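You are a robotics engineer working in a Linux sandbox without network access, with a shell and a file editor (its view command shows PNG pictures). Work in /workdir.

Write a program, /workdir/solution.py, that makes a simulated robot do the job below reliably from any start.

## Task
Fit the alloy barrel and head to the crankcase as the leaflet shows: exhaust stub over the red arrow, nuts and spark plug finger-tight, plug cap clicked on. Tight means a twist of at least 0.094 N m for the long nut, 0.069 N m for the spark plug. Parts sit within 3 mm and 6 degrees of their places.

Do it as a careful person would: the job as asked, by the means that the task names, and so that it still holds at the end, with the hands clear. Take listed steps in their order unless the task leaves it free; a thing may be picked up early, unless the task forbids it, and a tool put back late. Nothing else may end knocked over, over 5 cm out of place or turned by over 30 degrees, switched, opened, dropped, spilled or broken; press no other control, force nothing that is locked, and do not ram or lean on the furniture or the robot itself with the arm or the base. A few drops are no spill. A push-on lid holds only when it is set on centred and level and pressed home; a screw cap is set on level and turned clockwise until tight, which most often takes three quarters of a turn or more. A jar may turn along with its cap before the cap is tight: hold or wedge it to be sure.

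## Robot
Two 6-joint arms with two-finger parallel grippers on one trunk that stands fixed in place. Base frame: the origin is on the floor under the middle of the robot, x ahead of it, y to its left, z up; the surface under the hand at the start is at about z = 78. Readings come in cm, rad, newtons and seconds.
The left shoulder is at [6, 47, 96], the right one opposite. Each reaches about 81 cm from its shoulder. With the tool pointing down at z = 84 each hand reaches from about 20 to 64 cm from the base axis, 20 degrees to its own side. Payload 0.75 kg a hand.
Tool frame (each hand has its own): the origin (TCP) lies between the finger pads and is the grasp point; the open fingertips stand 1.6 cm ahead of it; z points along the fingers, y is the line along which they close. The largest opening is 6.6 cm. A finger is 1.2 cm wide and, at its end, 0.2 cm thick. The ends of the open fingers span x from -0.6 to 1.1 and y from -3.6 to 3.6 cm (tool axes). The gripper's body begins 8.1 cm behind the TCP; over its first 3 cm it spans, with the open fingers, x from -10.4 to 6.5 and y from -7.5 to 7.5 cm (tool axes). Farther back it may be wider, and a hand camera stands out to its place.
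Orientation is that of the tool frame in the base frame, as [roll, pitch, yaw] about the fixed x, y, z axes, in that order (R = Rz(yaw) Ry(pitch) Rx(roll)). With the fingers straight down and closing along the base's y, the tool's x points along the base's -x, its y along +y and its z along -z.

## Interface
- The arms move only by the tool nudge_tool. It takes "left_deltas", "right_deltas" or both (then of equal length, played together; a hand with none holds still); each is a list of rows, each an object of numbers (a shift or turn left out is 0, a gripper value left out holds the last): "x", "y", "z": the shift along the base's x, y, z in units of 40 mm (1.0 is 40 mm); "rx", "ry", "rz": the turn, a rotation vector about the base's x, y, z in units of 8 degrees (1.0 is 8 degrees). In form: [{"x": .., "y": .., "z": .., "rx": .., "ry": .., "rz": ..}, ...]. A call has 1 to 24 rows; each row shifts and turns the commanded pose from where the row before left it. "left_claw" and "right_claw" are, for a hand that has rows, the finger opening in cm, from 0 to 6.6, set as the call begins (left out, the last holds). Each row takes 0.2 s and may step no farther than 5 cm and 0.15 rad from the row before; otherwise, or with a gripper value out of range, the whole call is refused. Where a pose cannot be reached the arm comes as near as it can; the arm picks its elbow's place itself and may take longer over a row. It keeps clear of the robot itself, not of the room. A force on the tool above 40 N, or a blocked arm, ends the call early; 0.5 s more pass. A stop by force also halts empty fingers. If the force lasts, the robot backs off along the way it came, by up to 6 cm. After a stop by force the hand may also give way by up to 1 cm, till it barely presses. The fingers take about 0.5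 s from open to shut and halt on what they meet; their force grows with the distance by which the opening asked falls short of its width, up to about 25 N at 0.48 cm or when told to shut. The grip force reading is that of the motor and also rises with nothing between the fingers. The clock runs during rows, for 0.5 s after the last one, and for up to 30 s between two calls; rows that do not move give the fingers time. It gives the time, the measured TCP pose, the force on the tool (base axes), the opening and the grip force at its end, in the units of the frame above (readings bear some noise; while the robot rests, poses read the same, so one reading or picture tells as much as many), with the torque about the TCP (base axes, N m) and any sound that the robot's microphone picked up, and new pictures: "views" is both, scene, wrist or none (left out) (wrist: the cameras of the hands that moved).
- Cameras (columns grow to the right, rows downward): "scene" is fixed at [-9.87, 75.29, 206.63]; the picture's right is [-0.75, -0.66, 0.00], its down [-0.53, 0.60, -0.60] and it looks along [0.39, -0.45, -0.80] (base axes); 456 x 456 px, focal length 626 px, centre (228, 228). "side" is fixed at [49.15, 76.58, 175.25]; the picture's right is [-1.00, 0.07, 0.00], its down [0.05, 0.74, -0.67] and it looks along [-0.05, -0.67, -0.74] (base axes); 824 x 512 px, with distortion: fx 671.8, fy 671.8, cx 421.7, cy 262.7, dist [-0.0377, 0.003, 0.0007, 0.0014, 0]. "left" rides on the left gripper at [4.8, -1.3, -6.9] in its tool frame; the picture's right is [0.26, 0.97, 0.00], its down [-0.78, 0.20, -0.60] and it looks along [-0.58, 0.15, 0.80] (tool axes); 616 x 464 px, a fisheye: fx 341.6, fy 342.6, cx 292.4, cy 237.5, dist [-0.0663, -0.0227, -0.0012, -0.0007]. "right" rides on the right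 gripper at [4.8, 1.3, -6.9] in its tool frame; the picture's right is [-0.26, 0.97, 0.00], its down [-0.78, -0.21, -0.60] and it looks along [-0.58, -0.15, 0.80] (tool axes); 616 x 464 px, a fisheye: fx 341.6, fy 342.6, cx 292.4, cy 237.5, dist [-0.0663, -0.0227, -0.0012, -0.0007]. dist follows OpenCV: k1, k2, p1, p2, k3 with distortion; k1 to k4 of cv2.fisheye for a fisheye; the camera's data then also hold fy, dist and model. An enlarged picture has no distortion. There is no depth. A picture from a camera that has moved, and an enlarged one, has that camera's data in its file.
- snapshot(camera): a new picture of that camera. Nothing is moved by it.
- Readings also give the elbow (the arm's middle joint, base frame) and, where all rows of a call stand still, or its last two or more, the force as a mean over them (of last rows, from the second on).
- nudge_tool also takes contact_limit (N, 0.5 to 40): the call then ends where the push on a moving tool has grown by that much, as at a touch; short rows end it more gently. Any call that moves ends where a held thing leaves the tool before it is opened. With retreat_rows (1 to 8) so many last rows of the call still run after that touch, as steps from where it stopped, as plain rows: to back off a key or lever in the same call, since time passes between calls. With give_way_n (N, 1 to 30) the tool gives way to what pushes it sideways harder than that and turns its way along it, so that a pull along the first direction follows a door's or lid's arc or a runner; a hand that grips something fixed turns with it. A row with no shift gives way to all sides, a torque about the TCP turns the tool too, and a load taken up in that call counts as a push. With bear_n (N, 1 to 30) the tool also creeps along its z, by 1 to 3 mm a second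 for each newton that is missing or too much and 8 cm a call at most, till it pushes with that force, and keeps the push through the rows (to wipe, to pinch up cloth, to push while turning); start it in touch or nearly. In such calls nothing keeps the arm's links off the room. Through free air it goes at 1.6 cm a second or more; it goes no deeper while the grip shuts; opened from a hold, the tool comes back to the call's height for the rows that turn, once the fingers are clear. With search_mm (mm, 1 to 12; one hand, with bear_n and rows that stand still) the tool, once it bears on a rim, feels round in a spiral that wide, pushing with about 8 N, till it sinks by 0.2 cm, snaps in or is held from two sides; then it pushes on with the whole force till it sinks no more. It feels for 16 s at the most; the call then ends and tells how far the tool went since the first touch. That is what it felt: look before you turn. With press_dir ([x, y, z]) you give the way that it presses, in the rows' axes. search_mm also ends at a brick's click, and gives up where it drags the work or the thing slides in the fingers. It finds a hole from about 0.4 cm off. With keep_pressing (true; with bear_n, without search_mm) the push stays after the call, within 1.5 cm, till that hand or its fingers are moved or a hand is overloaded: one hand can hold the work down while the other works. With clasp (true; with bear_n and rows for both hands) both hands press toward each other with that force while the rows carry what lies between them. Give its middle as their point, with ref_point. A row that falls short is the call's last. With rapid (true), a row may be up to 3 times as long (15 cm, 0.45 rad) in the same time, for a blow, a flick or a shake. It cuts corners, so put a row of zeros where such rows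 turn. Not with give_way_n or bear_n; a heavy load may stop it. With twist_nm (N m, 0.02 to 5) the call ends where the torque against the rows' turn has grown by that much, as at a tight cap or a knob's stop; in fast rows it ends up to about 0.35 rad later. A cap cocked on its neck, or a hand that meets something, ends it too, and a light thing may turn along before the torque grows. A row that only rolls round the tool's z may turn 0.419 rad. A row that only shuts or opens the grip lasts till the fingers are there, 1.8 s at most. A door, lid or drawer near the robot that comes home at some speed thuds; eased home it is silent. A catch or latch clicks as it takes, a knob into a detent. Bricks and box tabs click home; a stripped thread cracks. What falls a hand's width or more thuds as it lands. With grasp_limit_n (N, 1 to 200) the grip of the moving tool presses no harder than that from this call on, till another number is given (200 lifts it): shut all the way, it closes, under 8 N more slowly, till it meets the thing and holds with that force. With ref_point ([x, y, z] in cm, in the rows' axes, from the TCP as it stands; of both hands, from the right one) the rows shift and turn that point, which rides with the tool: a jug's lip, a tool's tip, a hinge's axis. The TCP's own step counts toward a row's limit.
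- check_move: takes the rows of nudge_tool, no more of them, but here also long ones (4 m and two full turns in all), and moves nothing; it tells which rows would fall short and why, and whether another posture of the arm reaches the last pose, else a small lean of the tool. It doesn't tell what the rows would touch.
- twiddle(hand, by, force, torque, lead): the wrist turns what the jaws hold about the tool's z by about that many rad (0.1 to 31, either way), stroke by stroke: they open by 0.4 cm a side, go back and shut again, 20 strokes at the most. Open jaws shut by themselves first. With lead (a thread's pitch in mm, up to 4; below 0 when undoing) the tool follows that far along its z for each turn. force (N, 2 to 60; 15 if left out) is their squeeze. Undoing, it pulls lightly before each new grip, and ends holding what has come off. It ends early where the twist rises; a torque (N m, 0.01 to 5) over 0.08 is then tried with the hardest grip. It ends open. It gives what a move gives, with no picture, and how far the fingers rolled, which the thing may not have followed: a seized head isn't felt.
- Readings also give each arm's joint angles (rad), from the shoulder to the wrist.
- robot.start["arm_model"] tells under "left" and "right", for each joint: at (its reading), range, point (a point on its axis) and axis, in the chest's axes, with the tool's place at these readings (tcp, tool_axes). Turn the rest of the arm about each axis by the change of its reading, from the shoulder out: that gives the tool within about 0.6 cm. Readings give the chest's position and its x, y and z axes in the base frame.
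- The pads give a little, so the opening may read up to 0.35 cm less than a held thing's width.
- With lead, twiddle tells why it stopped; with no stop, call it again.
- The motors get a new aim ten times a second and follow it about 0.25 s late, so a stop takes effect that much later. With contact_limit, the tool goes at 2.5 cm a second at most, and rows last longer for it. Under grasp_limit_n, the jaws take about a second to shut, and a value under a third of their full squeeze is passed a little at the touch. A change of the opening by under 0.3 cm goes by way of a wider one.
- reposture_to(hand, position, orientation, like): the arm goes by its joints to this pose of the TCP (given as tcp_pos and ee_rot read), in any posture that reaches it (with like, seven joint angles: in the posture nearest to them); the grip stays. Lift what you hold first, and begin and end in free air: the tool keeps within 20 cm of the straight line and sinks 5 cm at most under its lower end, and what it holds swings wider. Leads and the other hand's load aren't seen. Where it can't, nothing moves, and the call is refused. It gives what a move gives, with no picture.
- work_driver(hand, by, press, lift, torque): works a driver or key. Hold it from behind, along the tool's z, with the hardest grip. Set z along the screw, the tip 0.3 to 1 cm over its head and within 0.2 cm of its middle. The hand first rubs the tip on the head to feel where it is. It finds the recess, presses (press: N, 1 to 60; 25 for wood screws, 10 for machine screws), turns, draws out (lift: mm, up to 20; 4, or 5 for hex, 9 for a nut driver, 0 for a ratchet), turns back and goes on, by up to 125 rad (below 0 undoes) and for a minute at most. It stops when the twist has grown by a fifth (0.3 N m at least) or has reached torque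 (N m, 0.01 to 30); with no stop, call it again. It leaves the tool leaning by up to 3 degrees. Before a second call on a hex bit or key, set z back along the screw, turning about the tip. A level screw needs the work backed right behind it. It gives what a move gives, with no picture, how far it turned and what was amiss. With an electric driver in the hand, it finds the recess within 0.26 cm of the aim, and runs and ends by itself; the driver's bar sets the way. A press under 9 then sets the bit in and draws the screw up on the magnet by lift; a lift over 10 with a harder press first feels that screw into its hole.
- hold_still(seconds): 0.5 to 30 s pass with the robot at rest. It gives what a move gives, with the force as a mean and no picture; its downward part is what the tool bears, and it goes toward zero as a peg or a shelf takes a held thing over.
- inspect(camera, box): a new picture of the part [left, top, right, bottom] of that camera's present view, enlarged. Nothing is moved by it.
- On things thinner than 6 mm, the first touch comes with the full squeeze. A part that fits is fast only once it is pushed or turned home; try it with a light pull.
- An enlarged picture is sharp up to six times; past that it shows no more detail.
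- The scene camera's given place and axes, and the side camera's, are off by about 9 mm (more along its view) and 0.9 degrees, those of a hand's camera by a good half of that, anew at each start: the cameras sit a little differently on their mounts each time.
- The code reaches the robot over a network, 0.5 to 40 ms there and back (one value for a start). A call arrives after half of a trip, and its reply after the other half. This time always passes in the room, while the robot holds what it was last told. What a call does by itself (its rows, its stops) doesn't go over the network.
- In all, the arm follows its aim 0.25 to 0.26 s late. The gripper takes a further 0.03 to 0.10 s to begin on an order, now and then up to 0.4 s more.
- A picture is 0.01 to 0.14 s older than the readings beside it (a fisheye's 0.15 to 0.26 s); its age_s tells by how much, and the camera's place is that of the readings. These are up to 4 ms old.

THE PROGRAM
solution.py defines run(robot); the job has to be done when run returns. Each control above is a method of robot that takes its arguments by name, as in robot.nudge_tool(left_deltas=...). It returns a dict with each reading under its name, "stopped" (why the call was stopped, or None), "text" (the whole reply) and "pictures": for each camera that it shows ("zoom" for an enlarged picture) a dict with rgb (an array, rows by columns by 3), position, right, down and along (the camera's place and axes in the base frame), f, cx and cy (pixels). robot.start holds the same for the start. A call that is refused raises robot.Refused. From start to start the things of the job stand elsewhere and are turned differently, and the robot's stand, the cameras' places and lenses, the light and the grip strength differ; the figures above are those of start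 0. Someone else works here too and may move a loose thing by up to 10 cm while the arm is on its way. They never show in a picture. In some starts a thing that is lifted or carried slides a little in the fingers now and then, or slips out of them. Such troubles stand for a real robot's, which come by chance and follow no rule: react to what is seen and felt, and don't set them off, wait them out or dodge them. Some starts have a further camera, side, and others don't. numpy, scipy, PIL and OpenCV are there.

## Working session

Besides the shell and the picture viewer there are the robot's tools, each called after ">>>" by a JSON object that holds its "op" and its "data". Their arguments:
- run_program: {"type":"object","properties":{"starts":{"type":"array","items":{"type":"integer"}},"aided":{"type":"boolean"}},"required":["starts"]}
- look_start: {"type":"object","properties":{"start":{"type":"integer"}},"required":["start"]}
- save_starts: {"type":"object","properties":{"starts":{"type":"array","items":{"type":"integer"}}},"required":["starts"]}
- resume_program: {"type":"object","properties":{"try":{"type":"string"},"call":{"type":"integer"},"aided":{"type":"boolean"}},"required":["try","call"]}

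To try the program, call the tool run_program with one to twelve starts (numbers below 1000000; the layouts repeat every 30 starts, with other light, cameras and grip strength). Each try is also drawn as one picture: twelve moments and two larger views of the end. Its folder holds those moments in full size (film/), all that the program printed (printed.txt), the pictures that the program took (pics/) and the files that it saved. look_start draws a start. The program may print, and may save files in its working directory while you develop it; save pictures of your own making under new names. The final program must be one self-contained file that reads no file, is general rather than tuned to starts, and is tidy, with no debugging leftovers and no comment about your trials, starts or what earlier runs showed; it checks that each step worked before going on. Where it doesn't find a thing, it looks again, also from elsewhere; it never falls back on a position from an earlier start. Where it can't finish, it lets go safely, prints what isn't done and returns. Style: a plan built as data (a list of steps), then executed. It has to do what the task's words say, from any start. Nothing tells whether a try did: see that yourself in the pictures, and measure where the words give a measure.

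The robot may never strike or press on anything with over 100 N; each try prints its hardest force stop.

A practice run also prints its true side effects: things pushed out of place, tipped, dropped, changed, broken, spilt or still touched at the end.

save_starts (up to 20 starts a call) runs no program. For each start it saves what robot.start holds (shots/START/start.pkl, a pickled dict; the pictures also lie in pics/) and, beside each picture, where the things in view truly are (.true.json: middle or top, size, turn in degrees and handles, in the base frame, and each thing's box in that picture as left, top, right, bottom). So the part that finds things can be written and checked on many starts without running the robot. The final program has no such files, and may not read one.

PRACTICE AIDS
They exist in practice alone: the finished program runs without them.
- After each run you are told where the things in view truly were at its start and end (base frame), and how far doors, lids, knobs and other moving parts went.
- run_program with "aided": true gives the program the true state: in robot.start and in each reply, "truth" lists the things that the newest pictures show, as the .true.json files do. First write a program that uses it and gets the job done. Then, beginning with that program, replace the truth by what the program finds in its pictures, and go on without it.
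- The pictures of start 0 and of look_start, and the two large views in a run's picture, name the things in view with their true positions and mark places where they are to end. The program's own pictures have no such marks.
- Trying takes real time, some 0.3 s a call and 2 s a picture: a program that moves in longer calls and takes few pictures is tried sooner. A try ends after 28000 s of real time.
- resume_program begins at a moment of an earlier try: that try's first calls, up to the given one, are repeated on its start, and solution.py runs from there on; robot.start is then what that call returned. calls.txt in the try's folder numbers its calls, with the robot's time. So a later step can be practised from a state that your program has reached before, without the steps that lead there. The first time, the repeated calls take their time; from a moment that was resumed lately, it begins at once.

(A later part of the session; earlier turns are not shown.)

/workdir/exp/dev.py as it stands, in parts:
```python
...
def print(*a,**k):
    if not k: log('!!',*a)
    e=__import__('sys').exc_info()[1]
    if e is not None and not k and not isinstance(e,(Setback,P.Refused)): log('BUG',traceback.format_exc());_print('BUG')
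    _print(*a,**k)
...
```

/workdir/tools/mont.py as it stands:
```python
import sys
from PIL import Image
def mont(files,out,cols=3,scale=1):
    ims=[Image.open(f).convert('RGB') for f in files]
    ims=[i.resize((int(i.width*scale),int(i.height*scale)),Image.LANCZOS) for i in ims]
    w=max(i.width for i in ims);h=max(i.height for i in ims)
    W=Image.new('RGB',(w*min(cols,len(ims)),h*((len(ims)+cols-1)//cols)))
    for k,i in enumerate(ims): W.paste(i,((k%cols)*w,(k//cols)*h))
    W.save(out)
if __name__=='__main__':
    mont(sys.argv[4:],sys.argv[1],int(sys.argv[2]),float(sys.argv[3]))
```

>>> {"op": "run_program", "data": {"starts": [540,547,548,549,551,555,556,557,563,567,568,569], "aided": false}}

```text
start 540: the program ran to its end; ended at 1753 s after 1350 calls; force stops 0; side effects: none; picture: runs/053_start540/film.png
truly, at the start (base frame, cm): crankcase middle [59.0, -11.0, 89.2], turned -90.0 degrees; base gasket middle [46.2, 6.5, 80.1], turned -84.0 degrees; alloy barrel middle [58.2, -27.4, 83.2], turned -105.0 degrees; copper head gasket middle [60.0, 6.0, 80.0], turned -98.0 degrees; cylinder head middle [42.5, -37.3, 80.7], turned -2.0 degrees; long nut middle [38.0, -14.2, 79.5], turned 158.0 degrees; long nut middle [39.1, -3.6, 78.7], turned 32.0 degrees; long nut middle [64.3, 13.9, 80.7], turned 166.0 degrees; long nut middle [68.4, -13.2, 79.5], turned 88.0 degrees; spark plug middle [55.1, 20.2, 82.4], turned 76.0 degrees; plug cap middle [45.2, 16.5, 81.7], turned -70.0 degrees; engine parts board middle [54.0, -11.0, 79.3], turned -90.0 degrees
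truly, at the end (base frame, cm): crankcase middle [49.0, -31.1, 89.2], turned -7.0 degrees; base gasket middle [49.0, -31.2, 90.1], turned 173.0 degrees; alloy barrel middle [48.9, -31.8, 92.9], turned -6.0 degrees; copper head gasket middle [49.1, -31.0, 97.0], turned -97.0 degrees; cylinder head middle [49.0, -31.1, 98.5], turned -7.0 degrees; long nut middle [52.1, -28.6, 99.7], turned 69.0 degrees; long nut middle [45.9, -33.5, 99.7], turned 124.0 degrees; long nut middle [51.5, -34.2, 99.7], turned 82.0 degrees; long nut middle [46.6, -27.9, 99.7], turned -166.0 degrees; spark plug middle [49.0, -31.1, 100.8], turned -96.0 degrees; plug cap middle [49.0, -31.1, 103.3], turned -165.0 degrees
truly, parts that move: vice jaw slides from 0 (shut) to 80 (open) mm: 0 at the start, 0 to 0 on the way, 0 at the end; vice screw bar turns from 0 (shut) to 200 (open) degrees: 0 at the start, 0 to 0 on the way, 0 at the end; top spares chest drawer slides from 0 (shut) to 315 (open) mm: 0 at the start, 0 to 0 on the way, 0 at the end
The top end is fitted.

start 547: the program ran to its end; ended at 1939 s after 1454 calls; force stops 0; side effects: none; picture: runs/053_start547/film.png
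truly, at the start (base frame, cm): crankcase middle [49.0, -6.0, 89.2], turned -90.0 degrees; base gasket middle [36.2, 11.5, 80.1], turned -84.0 degrees; alloy barrel middle [60.4, -29.4, 82.5], turned 150.0 degrees; copper head gasket middle [50.0, 11.0, 80.0], turned -98.0 degrees; cylinder head middle [37.0, -21.4, 80.7], turned -97.0 degrees; long nut middle [55.7, -18.0, 80.7], turned 171.0 degrees; long nut middle [59.8, -6.7, 79.5], turned 76.0 degrees; long nut middle [29.0, -12.7, 79.5], turned -14.0 degrees; long nut middle [27.7, -6.9, 79.5], turned 121.0 degrees; spark plug middle [31.1, 24.6, 82.4], turned 77.0 degrees; plug cap middle [35.6, 20.8, 81.7], turned 38.0 degrees; engine parts board middle [44.0, -6.0, 79.3], turned -90.0 degrees
truly, at the end (base frame, cm): crankcase middle [45.1, -22.2, 89.2], turned -66.0 degrees; base gasket middle [45.2, -22.1, 90.1], turned -156.0 degrees; alloy barrel middle [44.5, -22.5, 92.9], turned -66.0 degrees; copper head gasket middle [45.2, -22.3, 97.0], turned -66.0 degrees; cylinder head middle [45.2, -22.3, 98.5], turned -66.0 degrees; long nut middle [43.7, -25.9, 99.7], turned -92.0 degrees; long nut middle [46.5, -18.5, 99.7], turned -90.0 degrees; long nut middle [48.8, -23.6, 99.7], turned -114.0 degrees; long nut middle [41.4, -20.8, 99.7], turned 92.0 degrees; spark plug middle [45.2, -22.3, 100.8], turned -142.0 degrees; plug cap middle [45.2, -22.3, 103.3], turned -162.0 degrees
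truly, parts that move: vice jaw slides from 0 (shut) to 80 (open) mm: 0 at the start, 0 to 0 on the way, 0 at the end; vice screw bar turns from 0 (shut) to 200 (open) degrees: 0 at the start, 0 to 0 on the way, 0 at the end; top spares chest drawer slides from 0 (shut) to 315 (open) mm: 0 at the start, 0 to 0 on the way, 0 at the end
Setback in 'tighten a long nut': the long nut does not come tight
The top end is fitted.

start 548: the program ran to its end; ended at 1901 s after 1446 calls; force stops 0; side effects: none; picture: runs/053_start548/film.png
truly, at the start (base frame, cm): crankcase middle [54.0, 4.0, 89.2], turned -90.0 degrees; base gasket middle [41.2, 21.5, 80.1], turned -84.0 degrees; alloy barrel middle [59.5, -23.4, 83.2], turned -22.0 degrees; copper head gasket middle [55.0, 21.0, 80.0], turned -98.0 degrees; cylinder head middle [39.0, -18.5, 80.7], turned -50.0 degrees; long nut middle [32.9, 8.9, 79.5], turned 107.0 degrees; long nut middle [44.9, 13.0, 80.7], turned -178.0 degrees; long nut middle [60.9, 13.5, 80.7], turned -87.0 degrees; long nut middle [41.4, -7.4, 80.7], turned -54.0 degrees; spark plug middle [58.0, 29.1, 82.4], turned 115.0 degrees; plug cap middle [32.9, 20.0, 80.5], turned -26.0 degrees; engine parts board middle [49.0, 4.0, 79.3], turned -90.0 degrees
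truly, at the end (base frame, cm): crankcase middle [41.7, -18.7, 89.2], turned 8.0 degrees; base gasket middle [41.6, -18.8, 90.1], turned -82.0 degrees; alloy barrel middle [41.8, -19.4, 92.9], turned 8.0 degrees; copper head gasket middle [41.7, -18.8, 97.0], turned 97.0 degrees; cylinder head middle [41.7, -18.8, 98.5], turned 8.0 degrees; long nut middle [39.3, -21.9, 99.7], turned 100.0 degrees; long nut middle [38.5, -16.3, 99.7], turned 79.0 degrees; long nut middle [44.8, -21.1, 99.7], turned -123.0 degrees; long nut middle [44.1, -15.6, 99.7], turned -145.0 degrees; spark plug middle [41.7, -18.8, 100.8], turned -10.0 degrees; plug cap middle [41.7, -18.8, 103.3], turned 85.0 degrees; vice jaw middle [32.0, -59.0, 85.0], slid to 0.0 (shut 0.0, open 8.0); vice screw bar middle [24.5, -59.0, 82.6], turned to 0.0 degrees (shut 0.0, open 200.0)
truly, parts that move: vice jaw slides from 0 (shut) to 80 (open) mm: 0 at the start, 0 to 0 on the way, 0 at the end; vice screw bar turns from 0 (shut) to 200 (open) degrees: 0 at the start, 0 to 0 on the way, 0 at the end
The top end is fitted.

start 549: the program ran to its end; ended at 1928 s after 1442 calls; force stops 1, the hardest at 40 N; side effects: none; picture: runs/053_start549/film.png
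truly, at the start (base frame, cm): crankcase middle [52.0, 3.1, 89.2], turned 70.0 degrees; base gasket middle [41.2, 21.5, 80.1], turned -84.0 degrees; alloy barrel middle [64.6, -18.5, 82.7], turned -69.0 degrees; copper head gasket middle [55.0, 21.0, 80.0], turned -98.0 degrees; cylinder head middle [38.9, -22.9, 80.7], turned 103.0 degrees; long nut middle [36.8, 31.0, 80.7], turned 129.0 degrees; long nut middle [63.6, 5.6, 79.5], turned -34.0 degrees; long nut middle [46.1, 30.1, 80.7], turned 121.0 degrees; long nut middle [40.1, 13.3, 80.7], turned -90.0 degrees; spark plug middle [48.8, 37.3, 81.2], turned -117.0 degrees; plug cap middle [34.0, 11.8, 80.5], turned 119.0 degrees; engine parts board middle [49.0, 4.0, 79.3], turned -90.0 degrees; vice jaw middle [32.0, -59.0, 85.0], slid to 0.0 (shut 0.0, open 8.0)
truly, at the end (base frame, cm): crankcase middle [42.0, -19.7, 89.2], turned 123.0 degrees; base gasket middle [42.0, -19.6, 90.1], turned 33.0 degrees; alloy barrel middle [42.6, -19.4, 92.9], turned 124.0 degrees; copper head gasket middle [42.0, -19.7, 97.0], turned -147.0 degrees; cylinder head middle [42.1, -19.7, 98.5], turned 123.0 degrees; long nut middle [41.2, -23.6, 99.7], turned 144.0 degrees; long nut middle [45.9, -20.5, 99.7], turned -84.0 degrees; long nut middle [42.8, -15.8, 99.7], turned 153.0 degrees; long nut middle [38.1, -18.9, 99.7], turned 90.0 degrees; spark plug middle [42.1, -19.7, 100.8], turned -59.0 degrees; plug cap middle [42.1, -19.7, 103.3], turned 150.0 degrees; vice jaw middle [32.0, -59.0, 85.0], slid to 0.0 (shut 0.0, open 8.0); vice screw bar middle [24.5, -59.0, 82.6], turned to 0.0 degrees (shut 0.0, open 200.0)
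truly, parts that move: vice jaw slides from 0 (shut) to 80 (open) mm: 0 at the start, 0 to 0 on the way, 0 at the end; vice screw bar turns from 0 (shut) to 200 (open) degrees: 0 at the start, 0 to 0 on the way, 0 at the end; top spares chest drawer slides from 0 (shut) to 315 (open) mm: 0 at the start, 0 to 0 on the way, 0 at the end
Setback in 'fit the base gasket': the base gasket is not where it was
Setback in 'fit the base gasket': the left arm was stopped in row 3 (left hand): the held thing left the tool; the commanded pose is now the measured one
Setback in 'fit the barrel': the right arm was stopped in row 16 (right hand): the force on the tool passed its limit at 40 N (the readings are from after the stop); the commanded pose is now the measured one
The top end is fitted.

start 551: the program ran to its end; ended at 1668 s after 1253 calls; force stops 0; side effects: none; picture: runs/053_start551/film.png
truly, at the start (base frame, cm): crankcase middle [48.6, -8.1, 89.2], turned -91.0 degrees; base gasket middle [35.9, 9.5, 80.1], turned -85.0 degrees; alloy barrel middle [56.7, -28.6, 83.2], turned 0.0 degrees; copper head gasket middle [49.7, 8.9, 80.0], turned -99.0 degrees; cylinder head middle [36.3, -37.3, 80.7], turned 92.0 degrees; long nut middle [31.5, 19.8, 80.7], turned -100.0 degrees; long nut middle [44.9, -27.6, 80.7], turned -177.0 degrees; long nut middle [27.4, -2.8, 79.5], turned 180.0 degrees; long nut middle [37.1, -6.6, 80.7], turned -60.0 degrees; spark plug middle [54.3, 29.5, 81.2], turned 165.0 degrees; plug cap middle [38.5, 29.3, 80.5], turned -178.0 degrees; engine parts board middle [43.6, -8.1, 79.3], turned -91.0 degrees
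truly, at the end (base frame, cm): crankcase middle [45.4, -23.1, 89.2], turned -53.0 degrees; base gasket middle [45.5, -23.2, 90.1], turned -143.0 degrees; alloy barrel middle [44.9, -23.5, 92.9], turned -53.0 degrees; copper head gasket middle [45.5, -23.0, 97.0], turned -54.0 degrees; cylinder head middle [45.4, -23.1, 98.5], turned 126.0 degrees; long nut middle [44.9, -27.0, 99.7], turned 67.0 degrees; long nut middle [49.3, -23.6, 99.7], turned 143.0 degrees; long nut middle [46.0, -19.1, 99.7], turned 44.0 degrees; long nut middle [41.5, -22.5, 99.7], turned 161.0 degrees; spark plug middle [45.4, -23.1, 100.8], turned -71.0 degrees; plug cap middle [45.4, -23.1, 103.3], turned 22.0 degrees
truly, parts that move: vice jaw slides from 0 (shut) to 80 (open) mm: 0 at the start, 0 to 0 on the way, 0 at the end; vice screw bar turns from 0 (shut) to 200 (open) degrees: 0 at the start, 0 to 0 on the way, 0 at the end; top spares chest drawer slides from 0 (shut) to 315 (open) mm: 0 at the start, 0 to 0 on the way, 0 at the end; parts scale tare button slides from 0 (shut) to 2 (open) mm: -0 at the start, -0 to -0 on the way, -0 at the end
The top end is fitted.

start 555: the program ran to its end; ended at 1828 s after 1390 calls; force stops 0; side effects: none; picture: runs/053_start555/film.png
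truly, at the start (base frame, cm): crankcase middle [57.1, -10.3, 89.2], turned -69.0 degrees; base gasket middle [46.2, 6.5, 80.1], turned -84.0 degrees; alloy barrel middle [61.7, -39.8, 83.2], turned -12.0 degrees; copper head gasket middle [60.0, 6.0, 80.0], turned -98.0 degrees; cylinder head middle [44.4, -40.4, 80.7], turned -20.0 degrees; long nut middle [42.7, 22.2, 79.5], turned 137.0 degrees; long nut middle [45.8, 15.2, 80.7], turned 79.0 degrees; long nut middle [60.6, -22.5, 80.7], turned -80.0 degrees; long nut middle [38.8, 2.8, 79.5], turned 89.0 degrees; spark plug middle [52.1, 23.0, 81.2], turned 50.0 degrees; plug cap middle [63.9, 23.6, 79.0], turned 4.0 degrees; engine parts board middle [54.0, -11.0, 79.3], turned -90.0 degrees; parts scale tare button middle [64.9, 59.5, 79.9], slid to -0.0 (shut 0.0, open 0.2); parts scale middle [73.5, 65.0, 78.9], turned -90.0 degrees
truly, at the end (base frame, cm): crankcase middle [49.7, -32.8, 89.2], turned -91.0 degrees; base gasket middle [49.6, -32.8, 90.1], turned 179.0 degrees; alloy barrel middle [49.0, -32.8, 92.9], turned -91.0 degrees; copper head gasket middle [49.7, -32.9, 97.0], turned -91.0 degrees; cylinder head middle [49.7, -32.8, 98.5], turned -92.0 degrees; long nut middle [46.9, -35.5, 99.7], turned -41.0 degrees; long nut middle [52.6, -30.0, 99.7], turned -147.0 degrees; long nut middle [52.5, -35.6, 99.7], turned -26.0 degrees; long nut middle [47.0, -29.9, 99.7], turned 36.0 degrees; spark plug middle [49.7, -32.8, 100.8], turned -77.0 degrees; plug cap middle [49.7, -32.8, 103.3], turned -177.0 degrees
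truly, parts that move: parts scale tare button slides from 0 (shut) to 2 (open) mm: -0 at the start, -0 to -0 on the way, -0 at the end; vice jaw slides from 0 (shut) to 80 (open) mm: 0 at the start, 0 to 0 on the way, 0 at the end; vice screw bar turns from 0 (shut) to 200 (open) degrees: 0 at the start, 0 to 0 on the way, 0 at the end; top spares chest drawer slides from 0 (shut) to 315 (open) mm: 0 at the start, 0 to 0 on the way, 0 at the end
Setback in 'tighten a long nut': the long nut is not on its seat
The top end is fitted.

start 556: the program ran to its end; ended at 1766 s after 1362 calls; force stops 0; side effects: none; picture: runs/053_start556/film.png
truly, at the start (base frame, cm): crankcase middle [53.6, 1.4, 89.2], turned -90.0 degrees; base gasket middle [40.9, 18.9, 80.1], turned -84.0 degrees; alloy barrel middle [55.2, -26.3, 83.2], turned -90.0 degrees; copper head gasket middle [54.7, 18.4, 80.0], turned -98.0 degrees; cylinder head middle [41.3, -18.6, 80.7], turned -85.0 degrees; long nut middle [54.8, -8.5, 80.7], turned -125.0 degrees; long nut middle [36.5, -1.3, 80.7], turned 107.0 degrees; long nut middle [35.8, 29.9, 80.7], turned 78.0 degrees; long nut middle [43.0, -10.2, 80.7], turned -170.0 degrees; spark plug middle [41.8, 4.3, 82.4], turned -87.0 degrees; plug cap middle [40.2, 37.9, 80.5], turned 34.0 degrees; engine parts board middle [48.6, 1.4, 79.3], turned -90.0 degrees
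truly, at the end (base frame, cm): crankcase middle [42.5, -19.5, 89.2], turned -5.0 degrees; base gasket middle [42.5, -19.5, 90.1], turned 175.0 degrees; alloy barrel middle [42.5, -20.1, 92.9], turned -4.0 degrees; copper head gasket middle [42.6, -19.5, 97.0], turned 175.0 degrees; cylinder head middle [42.5, -19.5, 98.5], turned -3.0 degrees; long nut middle [39.5, -22.0, 99.7], turned 14.0 degrees; long nut middle [40.0, -16.4, 99.7], turned 57.0 degrees; long nut middle [45.1, -22.5, 99.7], turned 28.0 degrees; long nut middle [45.5, -16.9, 99.7], turned 56.0 degrees; spark plug middle [42.5, -19.5, 100.8], turned -141.0 degrees; plug cap middle [42.5, -19.5, 103.3], turned 14.0 degrees; vice jaw middle [32.0, -59.0, 85.0], slid to 0.0 (shut 0.0, open 8.0); vice screw bar middle [24.5, -59.0, 82.6], turned to 0.0 degrees (shut 0.0, open 200.0)
truly, parts that move: vice jaw slides from 0 (shut) to 80 (open) mm: 0 at the start, 0 to 0 on the way, 0 at the end; vice screw bar turns from 0 (shut) to 200 (open) degrees: 0 at the start, 0 to 0 on the way, 0 at the end; top spares chest drawer slides from 0 (shut) to 315 (open) mm: 0 at the start, 0 to 0 on the way, 0 at the end
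The top end is fitted.

start 557: the program ran to its end; ended at 1805 s after 1370 calls; force stops 0; side effects: none; picture: runs/053_start557/film.png
truly, at the start (base frame, cm): crankcase middle [49.0, -6.0, 89.2], turned -90.0 degrees; base gasket middle [36.2, 11.5, 80.1], turned -84.0 degrees; alloy barrel middle [52.9, -25.5, 83.2], turned 33.0 degrees; copper head gasket middle [50.0, 11.0, 80.0], turned -98.0 degrees; cylinder head middle [34.5, -33.4, 80.7], turned 37.0 degrees; long nut middle [43.6, 29.5, 78.7], turned -13.0 degrees; long nut middle [28.3, -20.1, 79.5], turned -124.0 degrees; long nut middle [47.8, 23.5, 80.7], turned -159.0 degrees; long nut middle [39.7, -2.8, 80.7], turned 79.0 degrees; spark plug middle [31.4, 20.7, 82.4], turned -43.0 degrees; plug cap middle [50.7, 30.2, 80.5], turned 52.0 degrees; engine parts board middle [44.0, -6.0, 79.3], turned -90.0 degrees
truly, at the end (base frame, cm): crankcase middle [45.2, -23.3, 89.2], turned -63.0 degrees; base gasket middle [45.3, -23.4, 90.1], turned -154.0 degrees; alloy barrel middle [44.6, -23.6, 92.9], turned -63.0 degrees; copper head gasket middle [45.2, -23.2, 97.0], turned -63.0 degrees; cylinder head middle [45.2, -23.3, 98.5], turned 117.0 degrees; long nut middle [44.0, -27.1, 99.7], turned -167.0 degrees; long nut middle [49.0, -24.6, 99.7], turned -163.0 degrees; long nut middle [46.5, -19.6, 99.7], turned -30.0 degrees; long nut middle [41.5, -22.1, 99.7], turned 35.0 degrees; spark plug middle [45.2, -23.3, 100.8], turned 114.0 degrees; plug cap middle [45.2, -23.3, 103.3], turned -164.0 degrees; vice jaw middle [26.9, -69.0, 85.0], slid to 0.0 (shut 0.0, open 8.0)
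truly, parts that move: vice jaw slides from 0 (shut) to 80 (open) mm: 0 at the start, 0 to 0 on the way, 0 at the end; vice screw bar turns from 0 (shut) to 200 (open) degrees: 0 at the start, 0 to 0 on the way, 0 at the end; parts scale tare button slides from 0 (shut) to 2 (open) mm: -0 at the start, -0 to -0 on the way, -0 at the end; top spares chest drawer slides from 0 (shut) to 315 (open) mm: 0 at the start, 0 to 0 on the way, 0 at the end
The top end is fitted.

start 563: the program ran to its end; ended at 1986 s after 1490 calls; force stops 0; side effects: none; picture: runs/053_start563/film.png
truly, at the start (base frame, cm): crankcase middle [54.0, 4.0, 89.2], turned -90.0 degrees; base gasket middle [41.2, 21.5, 80.1], turned -84.0 degrees; alloy barrel middle [60.0, -22.9, 83.2], turned -163.0 degrees; copper head gasket middle [55.0, 21.0, 80.0], turned -98.0 degrees; cylinder head middle [41.8, -16.0, 80.7], turned -85.0 degrees; long nut middle [65.0, -5.0, 78.6], turned 159.0 degrees; long nut middle [39.7, -25.1, 80.7], turned -162.0 degrees; long nut middle [42.4, 6.7, 80.7], turned 78.0 degrees; long nut middle [34.0, 10.5, 79.5], turned 78.0 degrees; spark plug middle [41.4, 11.9, 82.4], turned 28.0 degrees; plug cap middle [39.5, 32.5, 81.7], turned 169.0 degrees; engine parts board middle [49.0, 4.0, 79.3], turned -90.0 degrees
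truly, at the end (base frame, cm): crankcase middle [43.1, -17.7, 89.2], turned 3.0 degrees; base gasket middle [43.0, -17.7, 90.1], turned -87.0 degrees; alloy barrel middle [43.1, -18.4, 92.9], turned 3.0 degrees; copper head gasket middle [43.0, -17.7, 97.0], turned -88.0 degrees; cylinder head middle [43.0, -17.7, 98.5], turned 3.0 degrees; long nut middle [40.2, -15.1, 99.7], turned 179.0 degrees; long nut middle [45.8, -14.8, 99.7], turned 30.0 degrees; long nut middle [40.5, -20.6, 99.7], turned -161.0 degrees; long nut middle [46.1, -20.3, 99.7], turned -135.0 degrees; spark plug middle [43.0, -17.7, 100.8], turned 136.0 degrees; plug cap middle [43.0, -17.7, 103.3], turned -87.0 degrees; vice jaw middle [32.0, -59.0, 85.0], slid to 0.0 (shut 0.0, open 8.0); vice screw bar middle [24.5, -59.0, 82.6], turned to 0.0 degrees (shut 0.0, open 200.0)
truly, parts that move: vice jaw slides from 0 (shut) to 80 (open) mm: 0 at the start, 0 to 0 on the way, 0 at the end; vice screw bar turns from 0 (shut) to 200 (open) degrees: 0 at the start, 0 to 0 on the way, 0 at the end; top spares chest drawer slides from 0 (shut) to 315 (open) mm: 0 at the start, 0 to 0 on the way, 0 at the end
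Setback in 'run a long nut down': the long nut is not where it was
The top end is fitted.

start 567: the program ran to its end; ended at 1944 s after 1473 calls; force stops 0; side effects: none; picture: runs/053_start567/film.png
truly, at the start (base frame, cm): crankcase middle [59.0, -1.0, 89.2], turned -90.0 degrees; base gasket middle [46.2, 16.5, 80.1], turned -84.0 degrees; alloy barrel middle [65.1, -19.7, 83.2], turned -121.0 degrees; copper head gasket middle [60.0, 16.0, 80.0], turned -98.0 degrees; cylinder head middle [46.8, -21.0, 80.7], turned -85.0 degrees; long nut middle [48.2, 29.5, 80.7], turned 173.0 degrees; long nut middle [40.7, 6.7, 80.7], turned -77.0 degrees; long nut middle [41.3, -12.4, 80.7], turned -83.0 degrees; long nut middle [37.9, 12.0, 79.5], turned 24.0 degrees; spark plug middle [50.0, 35.3, 81.2], turned -153.0 degrees; plug cap middle [44.5, 33.3, 79.0], turned -175.0 degrees; engine parts board middle [54.0, -1.0, 79.3], turned -90.0 degrees
truly, at the end (base frame, cm): crankcase middle [46.6, -23.8, 89.2], turned 2.0 degrees; base gasket middle [46.6, -23.9, 90.1], turned -178.0 degrees; alloy barrel middle [46.6, -24.5, 92.9], turned 2.0 degrees; copper head gasket middle [46.6, -23.9, 97.0], turned -88.0 degrees; cylinder head middle [46.6, -23.9, 98.5], turned 2.0 degrees; long nut middle [49.5, -26.5, 99.7], turned 33.0 degrees; long nut middle [43.9, -26.8, 99.7], turned -39.0 degrees; long nut middle [49.3, -20.9, 99.7], turned -151.0 degrees; long nut middle [43.7, -21.2, 99.7], turned -89.0 degrees; spark plug middle [46.6, -23.9, 100.8], turned 164.0 degrees; plug cap middle [46.6, -23.9, 103.3], turned 88.0 degrees; vice jaw middle [37.0, -64.0, 85.0], slid to 0.0 (shut 0.0, open 8.0); vice screw bar middle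 [29.5, -64.0, 82.6], turned to 0.0 degrees (shut 0.0, open 200.0)
truly, parts that move: vice jaw slides from 0 (shut) to 80 (open) mm: 0 at the start, 0 to 0 on the way, 0 at the end; vice screw bar turns from 0 (shut) to 200 (open) degrees: 0 at the start, 0 to 0 on the way, 0 at the end; top spares chest drawer slides from 0 (shut) to 315 (open) mm: 0 at the start, 0 to 0 on the way, 0 at the end
Setback in 'fit the head gasket': the copper head gasket slipped out of the fingers
Setback in 'fit the head gasket': the right arm was stopped in row 2 (right hand): the held thing left the tool; the commanded pose is now the measured one
Setback in 'run a long nut down': the long nut slipped out of the fingers
Setback in 'run a long nut down': the right arm was stopped in row 2 (right hand): the held thing left the tool; the commanded pose is now the measured one
The top end is fitted.

start 568: the program ran to its end; ended at 1727 s after 1304 calls; force stops 0; side effects: none; picture: runs/053_start568/film.png
truly, at the start (base frame, cm): crankcase middle [54.0, -16.0, 89.2], turned -90.0 degrees; base gasket middle [41.2, 1.5, 80.1], turned -84.0 degrees; alloy barrel middle [57.8, -36.4, 83.2], turned -78.0 degrees; copper head gasket middle [55.0, 1.0, 80.0], turned -98.0 degrees; cylinder head middle [41.6, -43.3, 80.7], turned 86.0 degrees; long nut middle [33.4, 10.9, 79.5], turned 144.0 degrees; long nut middle [38.0, -11.3, 80.7], turned -128.0 degrees; long nut middle [41.7, -24.1, 80.7], turned 134.0 degrees; long nut middle [63.9, -23.2, 79.5], turned 102.0 degrees; spark plug middle [56.2, 16.0, 81.2], turned 163.0 degrees; plug cap middle [49.4, 20.3, 80.5], turned 15.0 degrees; engine parts board middle [49.0, -16.0, 79.3], turned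 -90.0 degrees
truly, at the end (base frame, cm): crankcase middle [50.1, -31.9, 89.2], turned -74.0 degrees; base gasket middle [50.2, -31.9, 90.1], turned -164.0 degrees; alloy barrel middle [49.5, -32.1, 92.9], turned -74.0 degrees; copper head gasket middle [50.3, -31.9, 97.0], turned 16.0 degrees; cylinder head middle [50.2, -32.0, 98.5], turned 106.0 degrees; long nut middle [48.2, -35.4, 99.7], turned -106.0 degrees; long nut middle [53.6, -33.8, 99.7], turned 180.0 degrees; long nut middle [46.7, -30.0, 99.7], turned 60.0 degrees; long nut middle [52.1, -28.5, 99.7], turned 134.0 degrees; spark plug middle [50.2, -32.0, 100.8], turned 105.0 degrees; plug cap middle [50.2, -32.0, 103.3], turned 151.0 degrees; engine parts board middle [49.0, -16.1, 79.3], turned -90.0 degrees
truly, parts that move: vice jaw slides from 0 (shut) to 80 (open) mm: 0 at the start, 0 to 0 on the way, 0 at the end; vice screw bar turns from 0 (shut) to 200 (open) degrees: 0 at the start, 0 to 0 on the way, 0 at the end; top spares chest drawer slides from 0 (shut) to 315 (open) mm: 0 at the start, 0 to 0 on the way, 0 at the end; parts scale tare button slides from 0 (shut) to 2 (open) mm: -0 at the start, -0 to -0 on the way, -0 at the end
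Setback in 'fit the barrel': the right arm was stopped in row 8 (right hand): the held thing left the tool; the commanded pose is now the measured one
The top end is fitted.

start 569: the program ran to its end; ended at 1635 s after 1217 calls; force stops 0; side effects: none; picture: runs/053_start569/film.png
truly, at the start (base frame, cm): crankcase middle [49.0, -6.0, 89.2], turned -90.0 degrees; base gasket middle [36.2, 11.5, 80.1], turned -84.0 degrees; alloy barrel middle [55.7, -28.1, 83.2], turned 59.0 degrees; copper head gasket middle [50.0, 11.0, 80.0], turned -98.0 degrees; cylinder head middle [35.1, -34.4, 80.7], turned 112.0 degrees; long nut middle [33.7, -11.7, 80.7], turned -169.0 degrees; long nut middle [49.7, 27.6, 79.5], turned -103.0 degrees; long nut middle [27.5, 3.1, 79.5], turned 37.0 degrees; long nut middle [28.3, 14.7, 79.5], turned 35.0 degrees; spark plug middle [37.9, 24.0, 82.4], turned 170.0 degrees; plug cap middle [53.7, 27.8, 80.5], turned 120.0 degrees; engine parts board middle [44.0, -6.0, 79.3], turned -90.0 degrees; engine leaflet middle [69.0, 16.9, 91.3], turned -91.0 degrees
truly, at the end (base frame, cm): crankcase middle [45.5, -23.6, 89.2], turned -69.0 degrees; base gasket middle [45.6, -23.6, 90.1], turned -159.0 degrees; alloy barrel middle [44.9, -23.9, 92.9], turned -68.0 degrees; copper head gasket middle [45.5, -23.5, 97.0], turned -69.0 degrees; cylinder head middle [45.5, -23.7, 98.5], turned 111.0 degrees; long nut middle [49.1, -25.2, 99.7], turned 78.0 degrees; long nut middle [43.9, -27.2, 99.7], turned 141.0 degrees; long nut middle [41.9, -22.0, 99.7], turned -34.0 degrees; long nut middle [47.1, -20.0, 99.7], turned -57.0 degrees; spark plug middle [45.5, -23.7, 100.8], turned -85.0 degrees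; plug cap middle [45.5, -23.7, 103.3], turned -84.0 degrees; vice jaw middle [26.9, -69.0, 85.0], slid to 0.0 (shut 0.0, open 8.0)
truly, parts that move: vice jaw slides from 0 (shut) to 80 (open) mm: 0 at the start, 0 to 0 on the way, 0 at the end; vice screw bar turns from 0 (shut) to 200 (open) degrees: 0 at the start, 0 to 0 on the way, 0 at the end
Setback in 'draw the crankcase within reach': the alloy barrel is not where it was
The top end is fitted.
```

View /workdir/runs/053_start549/film.png

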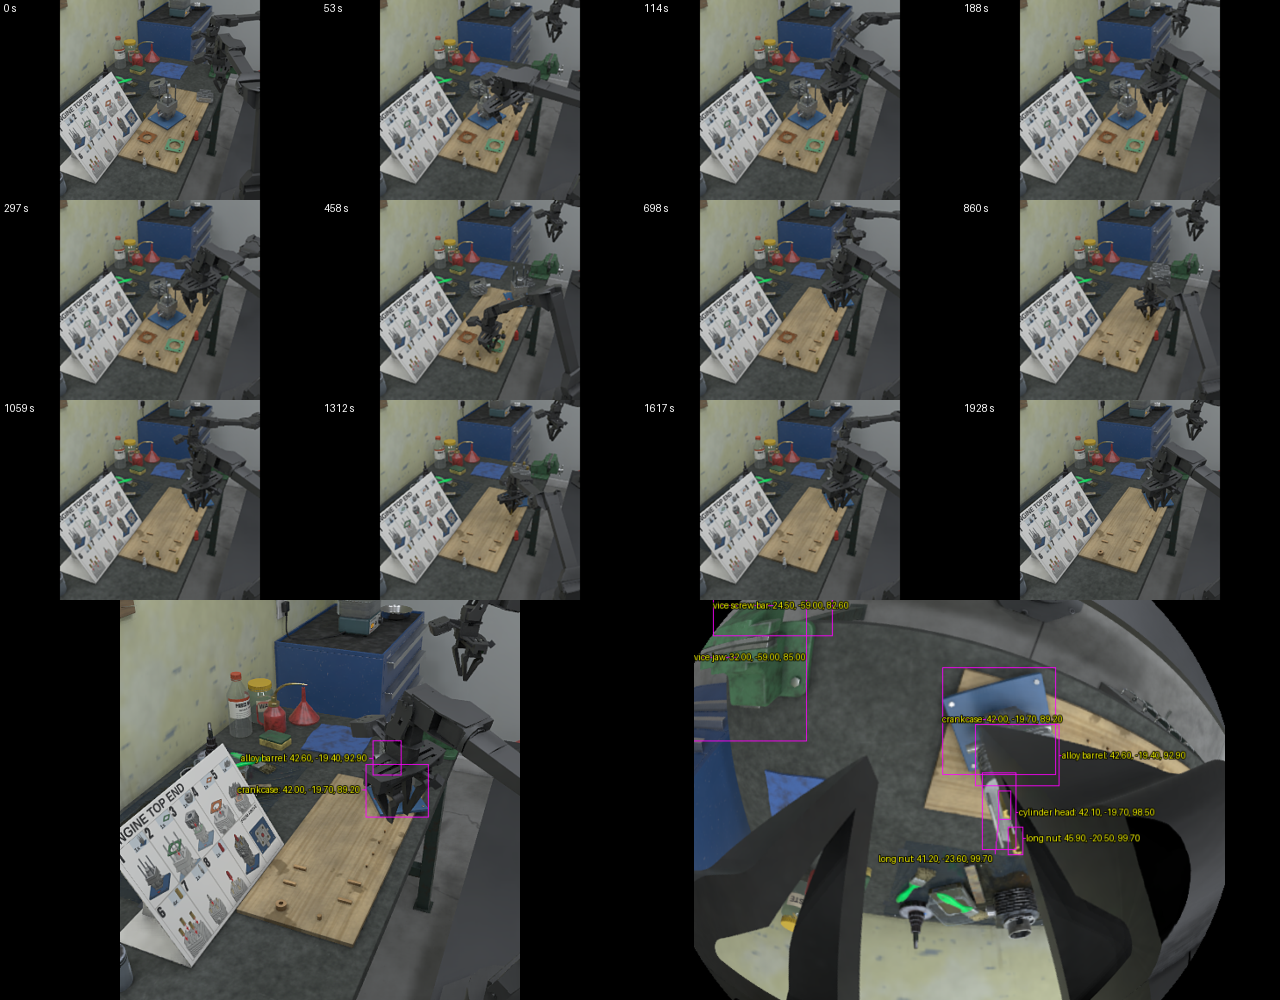

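```bash
cd /workdir; ls runs/053_start549 runs/053_start549/film; ls runs/053_start549/pics | wc -l; grep -v "nudge_tool$\|inspect$\|reposture_to$" runs/053_start549/calls.txt | head
```

```text
runs/053_start549:
calls.txt
film
film.png
pics
printed.txt
solution.py

runs/053_start549/film:
00_0s.png
01_53s.png
02_114s.png
03_188s.png
04_297s.png
05_458s.png
06_698s.png
07_860s.png
08_1059s.png
09_1312s.png
10_1617s.png
11_1928s.png
460
```

```bash
cd /workdir; python3 tools/mont.py pics/m.png 6 0.36 $(for s in 540 547 548 549 551 555 556 557 563 567 568 569; do ls runs/053_start$s/pics/*.png | tail -1; done); ls pics/m.png*; ls runs/053_start549/pics | sed -n 1,6p; n=$(grep -n "40 N" runs/050_start485/log.txt | head -1 | cut -d: -f1); sed -n "$((n-14)),$((n+14))p" runs/050_start485/log.txt | cut -c1-200; cat runs/053_start549/pics/100_zoom.json 2>/dev/null | head -30 | tr -d '\n '
```

```text
pics/m.png
000_left.json
000_left.png
000_right.json
000_right.png
000_scene.json
000_scene.png
[152 236s]    examine r long nut m0.22 n47 False [40.15 14.64 80.69] y37.1 t0.8 | true [30.7, 22.6, 78.6] y64.0 t90 z[77.7, 79.6]
[155 240s]   sweep r [ 61.61 -43.8   79.2 ] ['long nut']
[158 243s]   sweep r [ 52.37 -18.95  79.2 ] ['long nut']
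[159 243s]    examine r long nut m0.29 n46 False [49.19 14.96 79.86] y-86.0 t90.4 | true [30.7, 22.6, 78.6] y64.0 t90 z[77.7, 79.6]
[160 243s]    examine r long nut m0.20 n41 False [40.12 17.09 79.84] y14.3 t89.9 | true [30.7, 22.6, 78.6] y64.0 t90 z[77.7, 79.6]
[164 249s]   sweep l [41.57 19.15 79.2 ] ['long nut']
[165 249s]    examine l long nut m0.80 n140 True [31.36 22.37 78.63] y-116.6 t89.9 | true [30.7, 22.6, 78.6] y64.0 t90 z[77.7, 79.6]
[165 249s] STEP 2 draw the crankcase within reach cpu 33
[165 249s]  PICK right alloy barrel [ 61.16 -31.64  82.52] y-125.4 t14.6 lean 10 use 2 cost 0.1
[170 258s]    refit r alloy barrel m0.87 n253  d [ 0.06 -0.01 -0.06] [-0.4  0.2  0.1] [ 61.22 -31.65  82.46] y-125.3 t14.9 | true [60.3, -30.8, 82.6] y-125.0 t15 z[76.6, 88.6] 
[172 261s]    settle True 1 [-0.04 -0.07 -0.  ] [-0.1  0.2  0. ]
[177 266s]    sink left -0.12 moved [-0.02 -0.05 -3.22] [-0.2  0.1  0. ] F [-6.5 -1.7  0.6]
[183 270s]    settle False 6 [-0.   -0.03 -0.1 ] [-0.1  0.2 -0.1]
[188 277s]    grip r alloy barrel m0.97 n167  d [-0.11 -0.02 -0.04] [ 1.7 -0.4 -1. ] [ 60.11 -31.83  89.13] y-125.6 t16.1 | true [59.2, -31.0, 89.3] y-125.0 t16 z[83.1, 95.5] w3.74
[189 280s]   nudge_tool {} stops so far: 1, the hardest at 40 N|stopped in row 11 (right hand): the force on the tool passed its limit at 40 N (the readings are from after the stop); the commanded pos
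[189 280s] !! Setback in 'draw the crankcase within reach': the right arm was stopped in row 11 (right hand): the force on the tool passed its limit at 40 N (the readings are from after the stop); the
[189 280s]  RECOVER
[190 281s]   nudge_tool {} stops so far: 1, the hardest at 40 N
[191 283s]   nudge_tool {} stops so far: 1, the hardest at 40 N
[192 283s]   reposture_to {'hand': 'right', 'position': [55.17219144118222, -35.81865136742182, 94.76949359050016], 'like': [0.262, 0.981, 0.0, 0.442, -0.115, 2.114, -2.234], 'orientation': [2.7788733
[193 289s]   nudge_tool {} stops so far: 1, the hardest at 40 N
[194 294s]   nudge_tool {} stops so far: 1, the hardest at 40 N
[195 298s]   nudge_tool {} stops so far: 1, the hardest at 40 N
[196 299s]   nudge_tool {} stops so far: 1, the hardest at 40 N
[197 299s]    grip r alloy barrel m0.95 n201  d [0.04 0.07 0.05] [-0.7  0.8  0. ] [ 41.03 -60.21  84.52] y90.5 t2.1 | true [41.5, -60.0, 84.6] y91.0 t1 z[80.4, 88.8] w3.69
[198 300s]   nudge_tool {} stops so far: 1, the hardest at 40 N
[198 300s]    settle True 0 [-0.07 -0.01  0.13] [-0.1 -0.4 -0.2]
[199 301s]   nudge_tool {} stops so far: 1, the hardest at 40 N
[200 302s]   nudge_tool {} stops so far: 1, the hardest at 40 N
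```

View /workdir/pics/m.png

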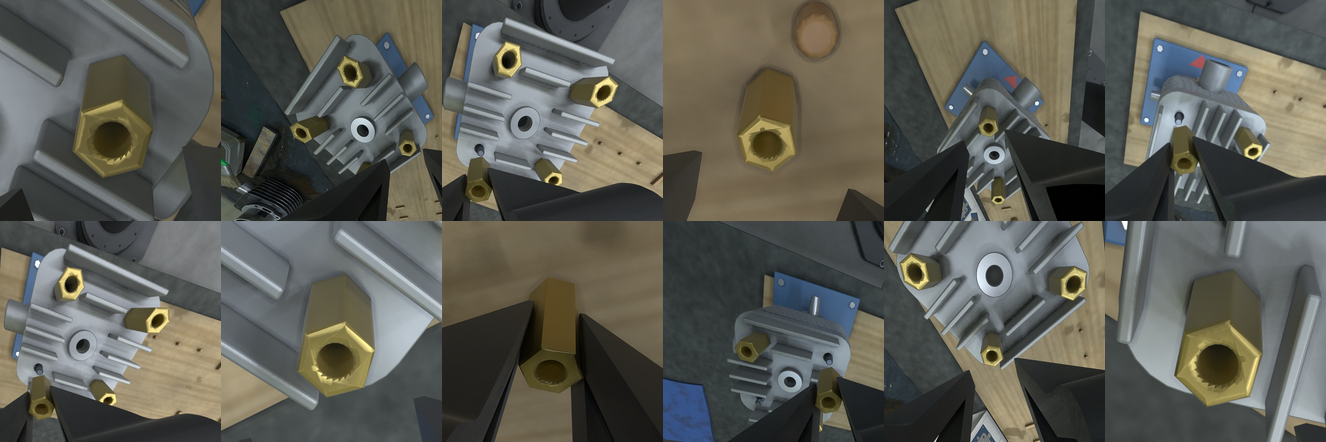

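```bash
cd /workdir; python3 tools/mont.py pics/m.png 6 0.36 $(for s in 540 547 548 549 551 555 556 557 563 567 568 569; do ls -v runs/053_start$s/pics/*.png | tail -1; done); ls -v runs/053_start549/pics | tail -4; python3 - <<'E'
import re
for s in (547,555,549):
    L=[l.split() for l in open(f'/workdir/runs/053_start{s}/calls.txt')]
    print(s,len(L),L[-1])
E
```

```text
1486_zoom.json
1486_zoom.png
1508_zoom.json
1508_zoom.png
547 1454 ['1454', '1939.5', 's', 'nudge_tool']
555 1390 ['1390', '1828.3', 's', 'nudge_tool']
549 1442 ['1442', '1927.7', 's', 'nudge_tool']
```

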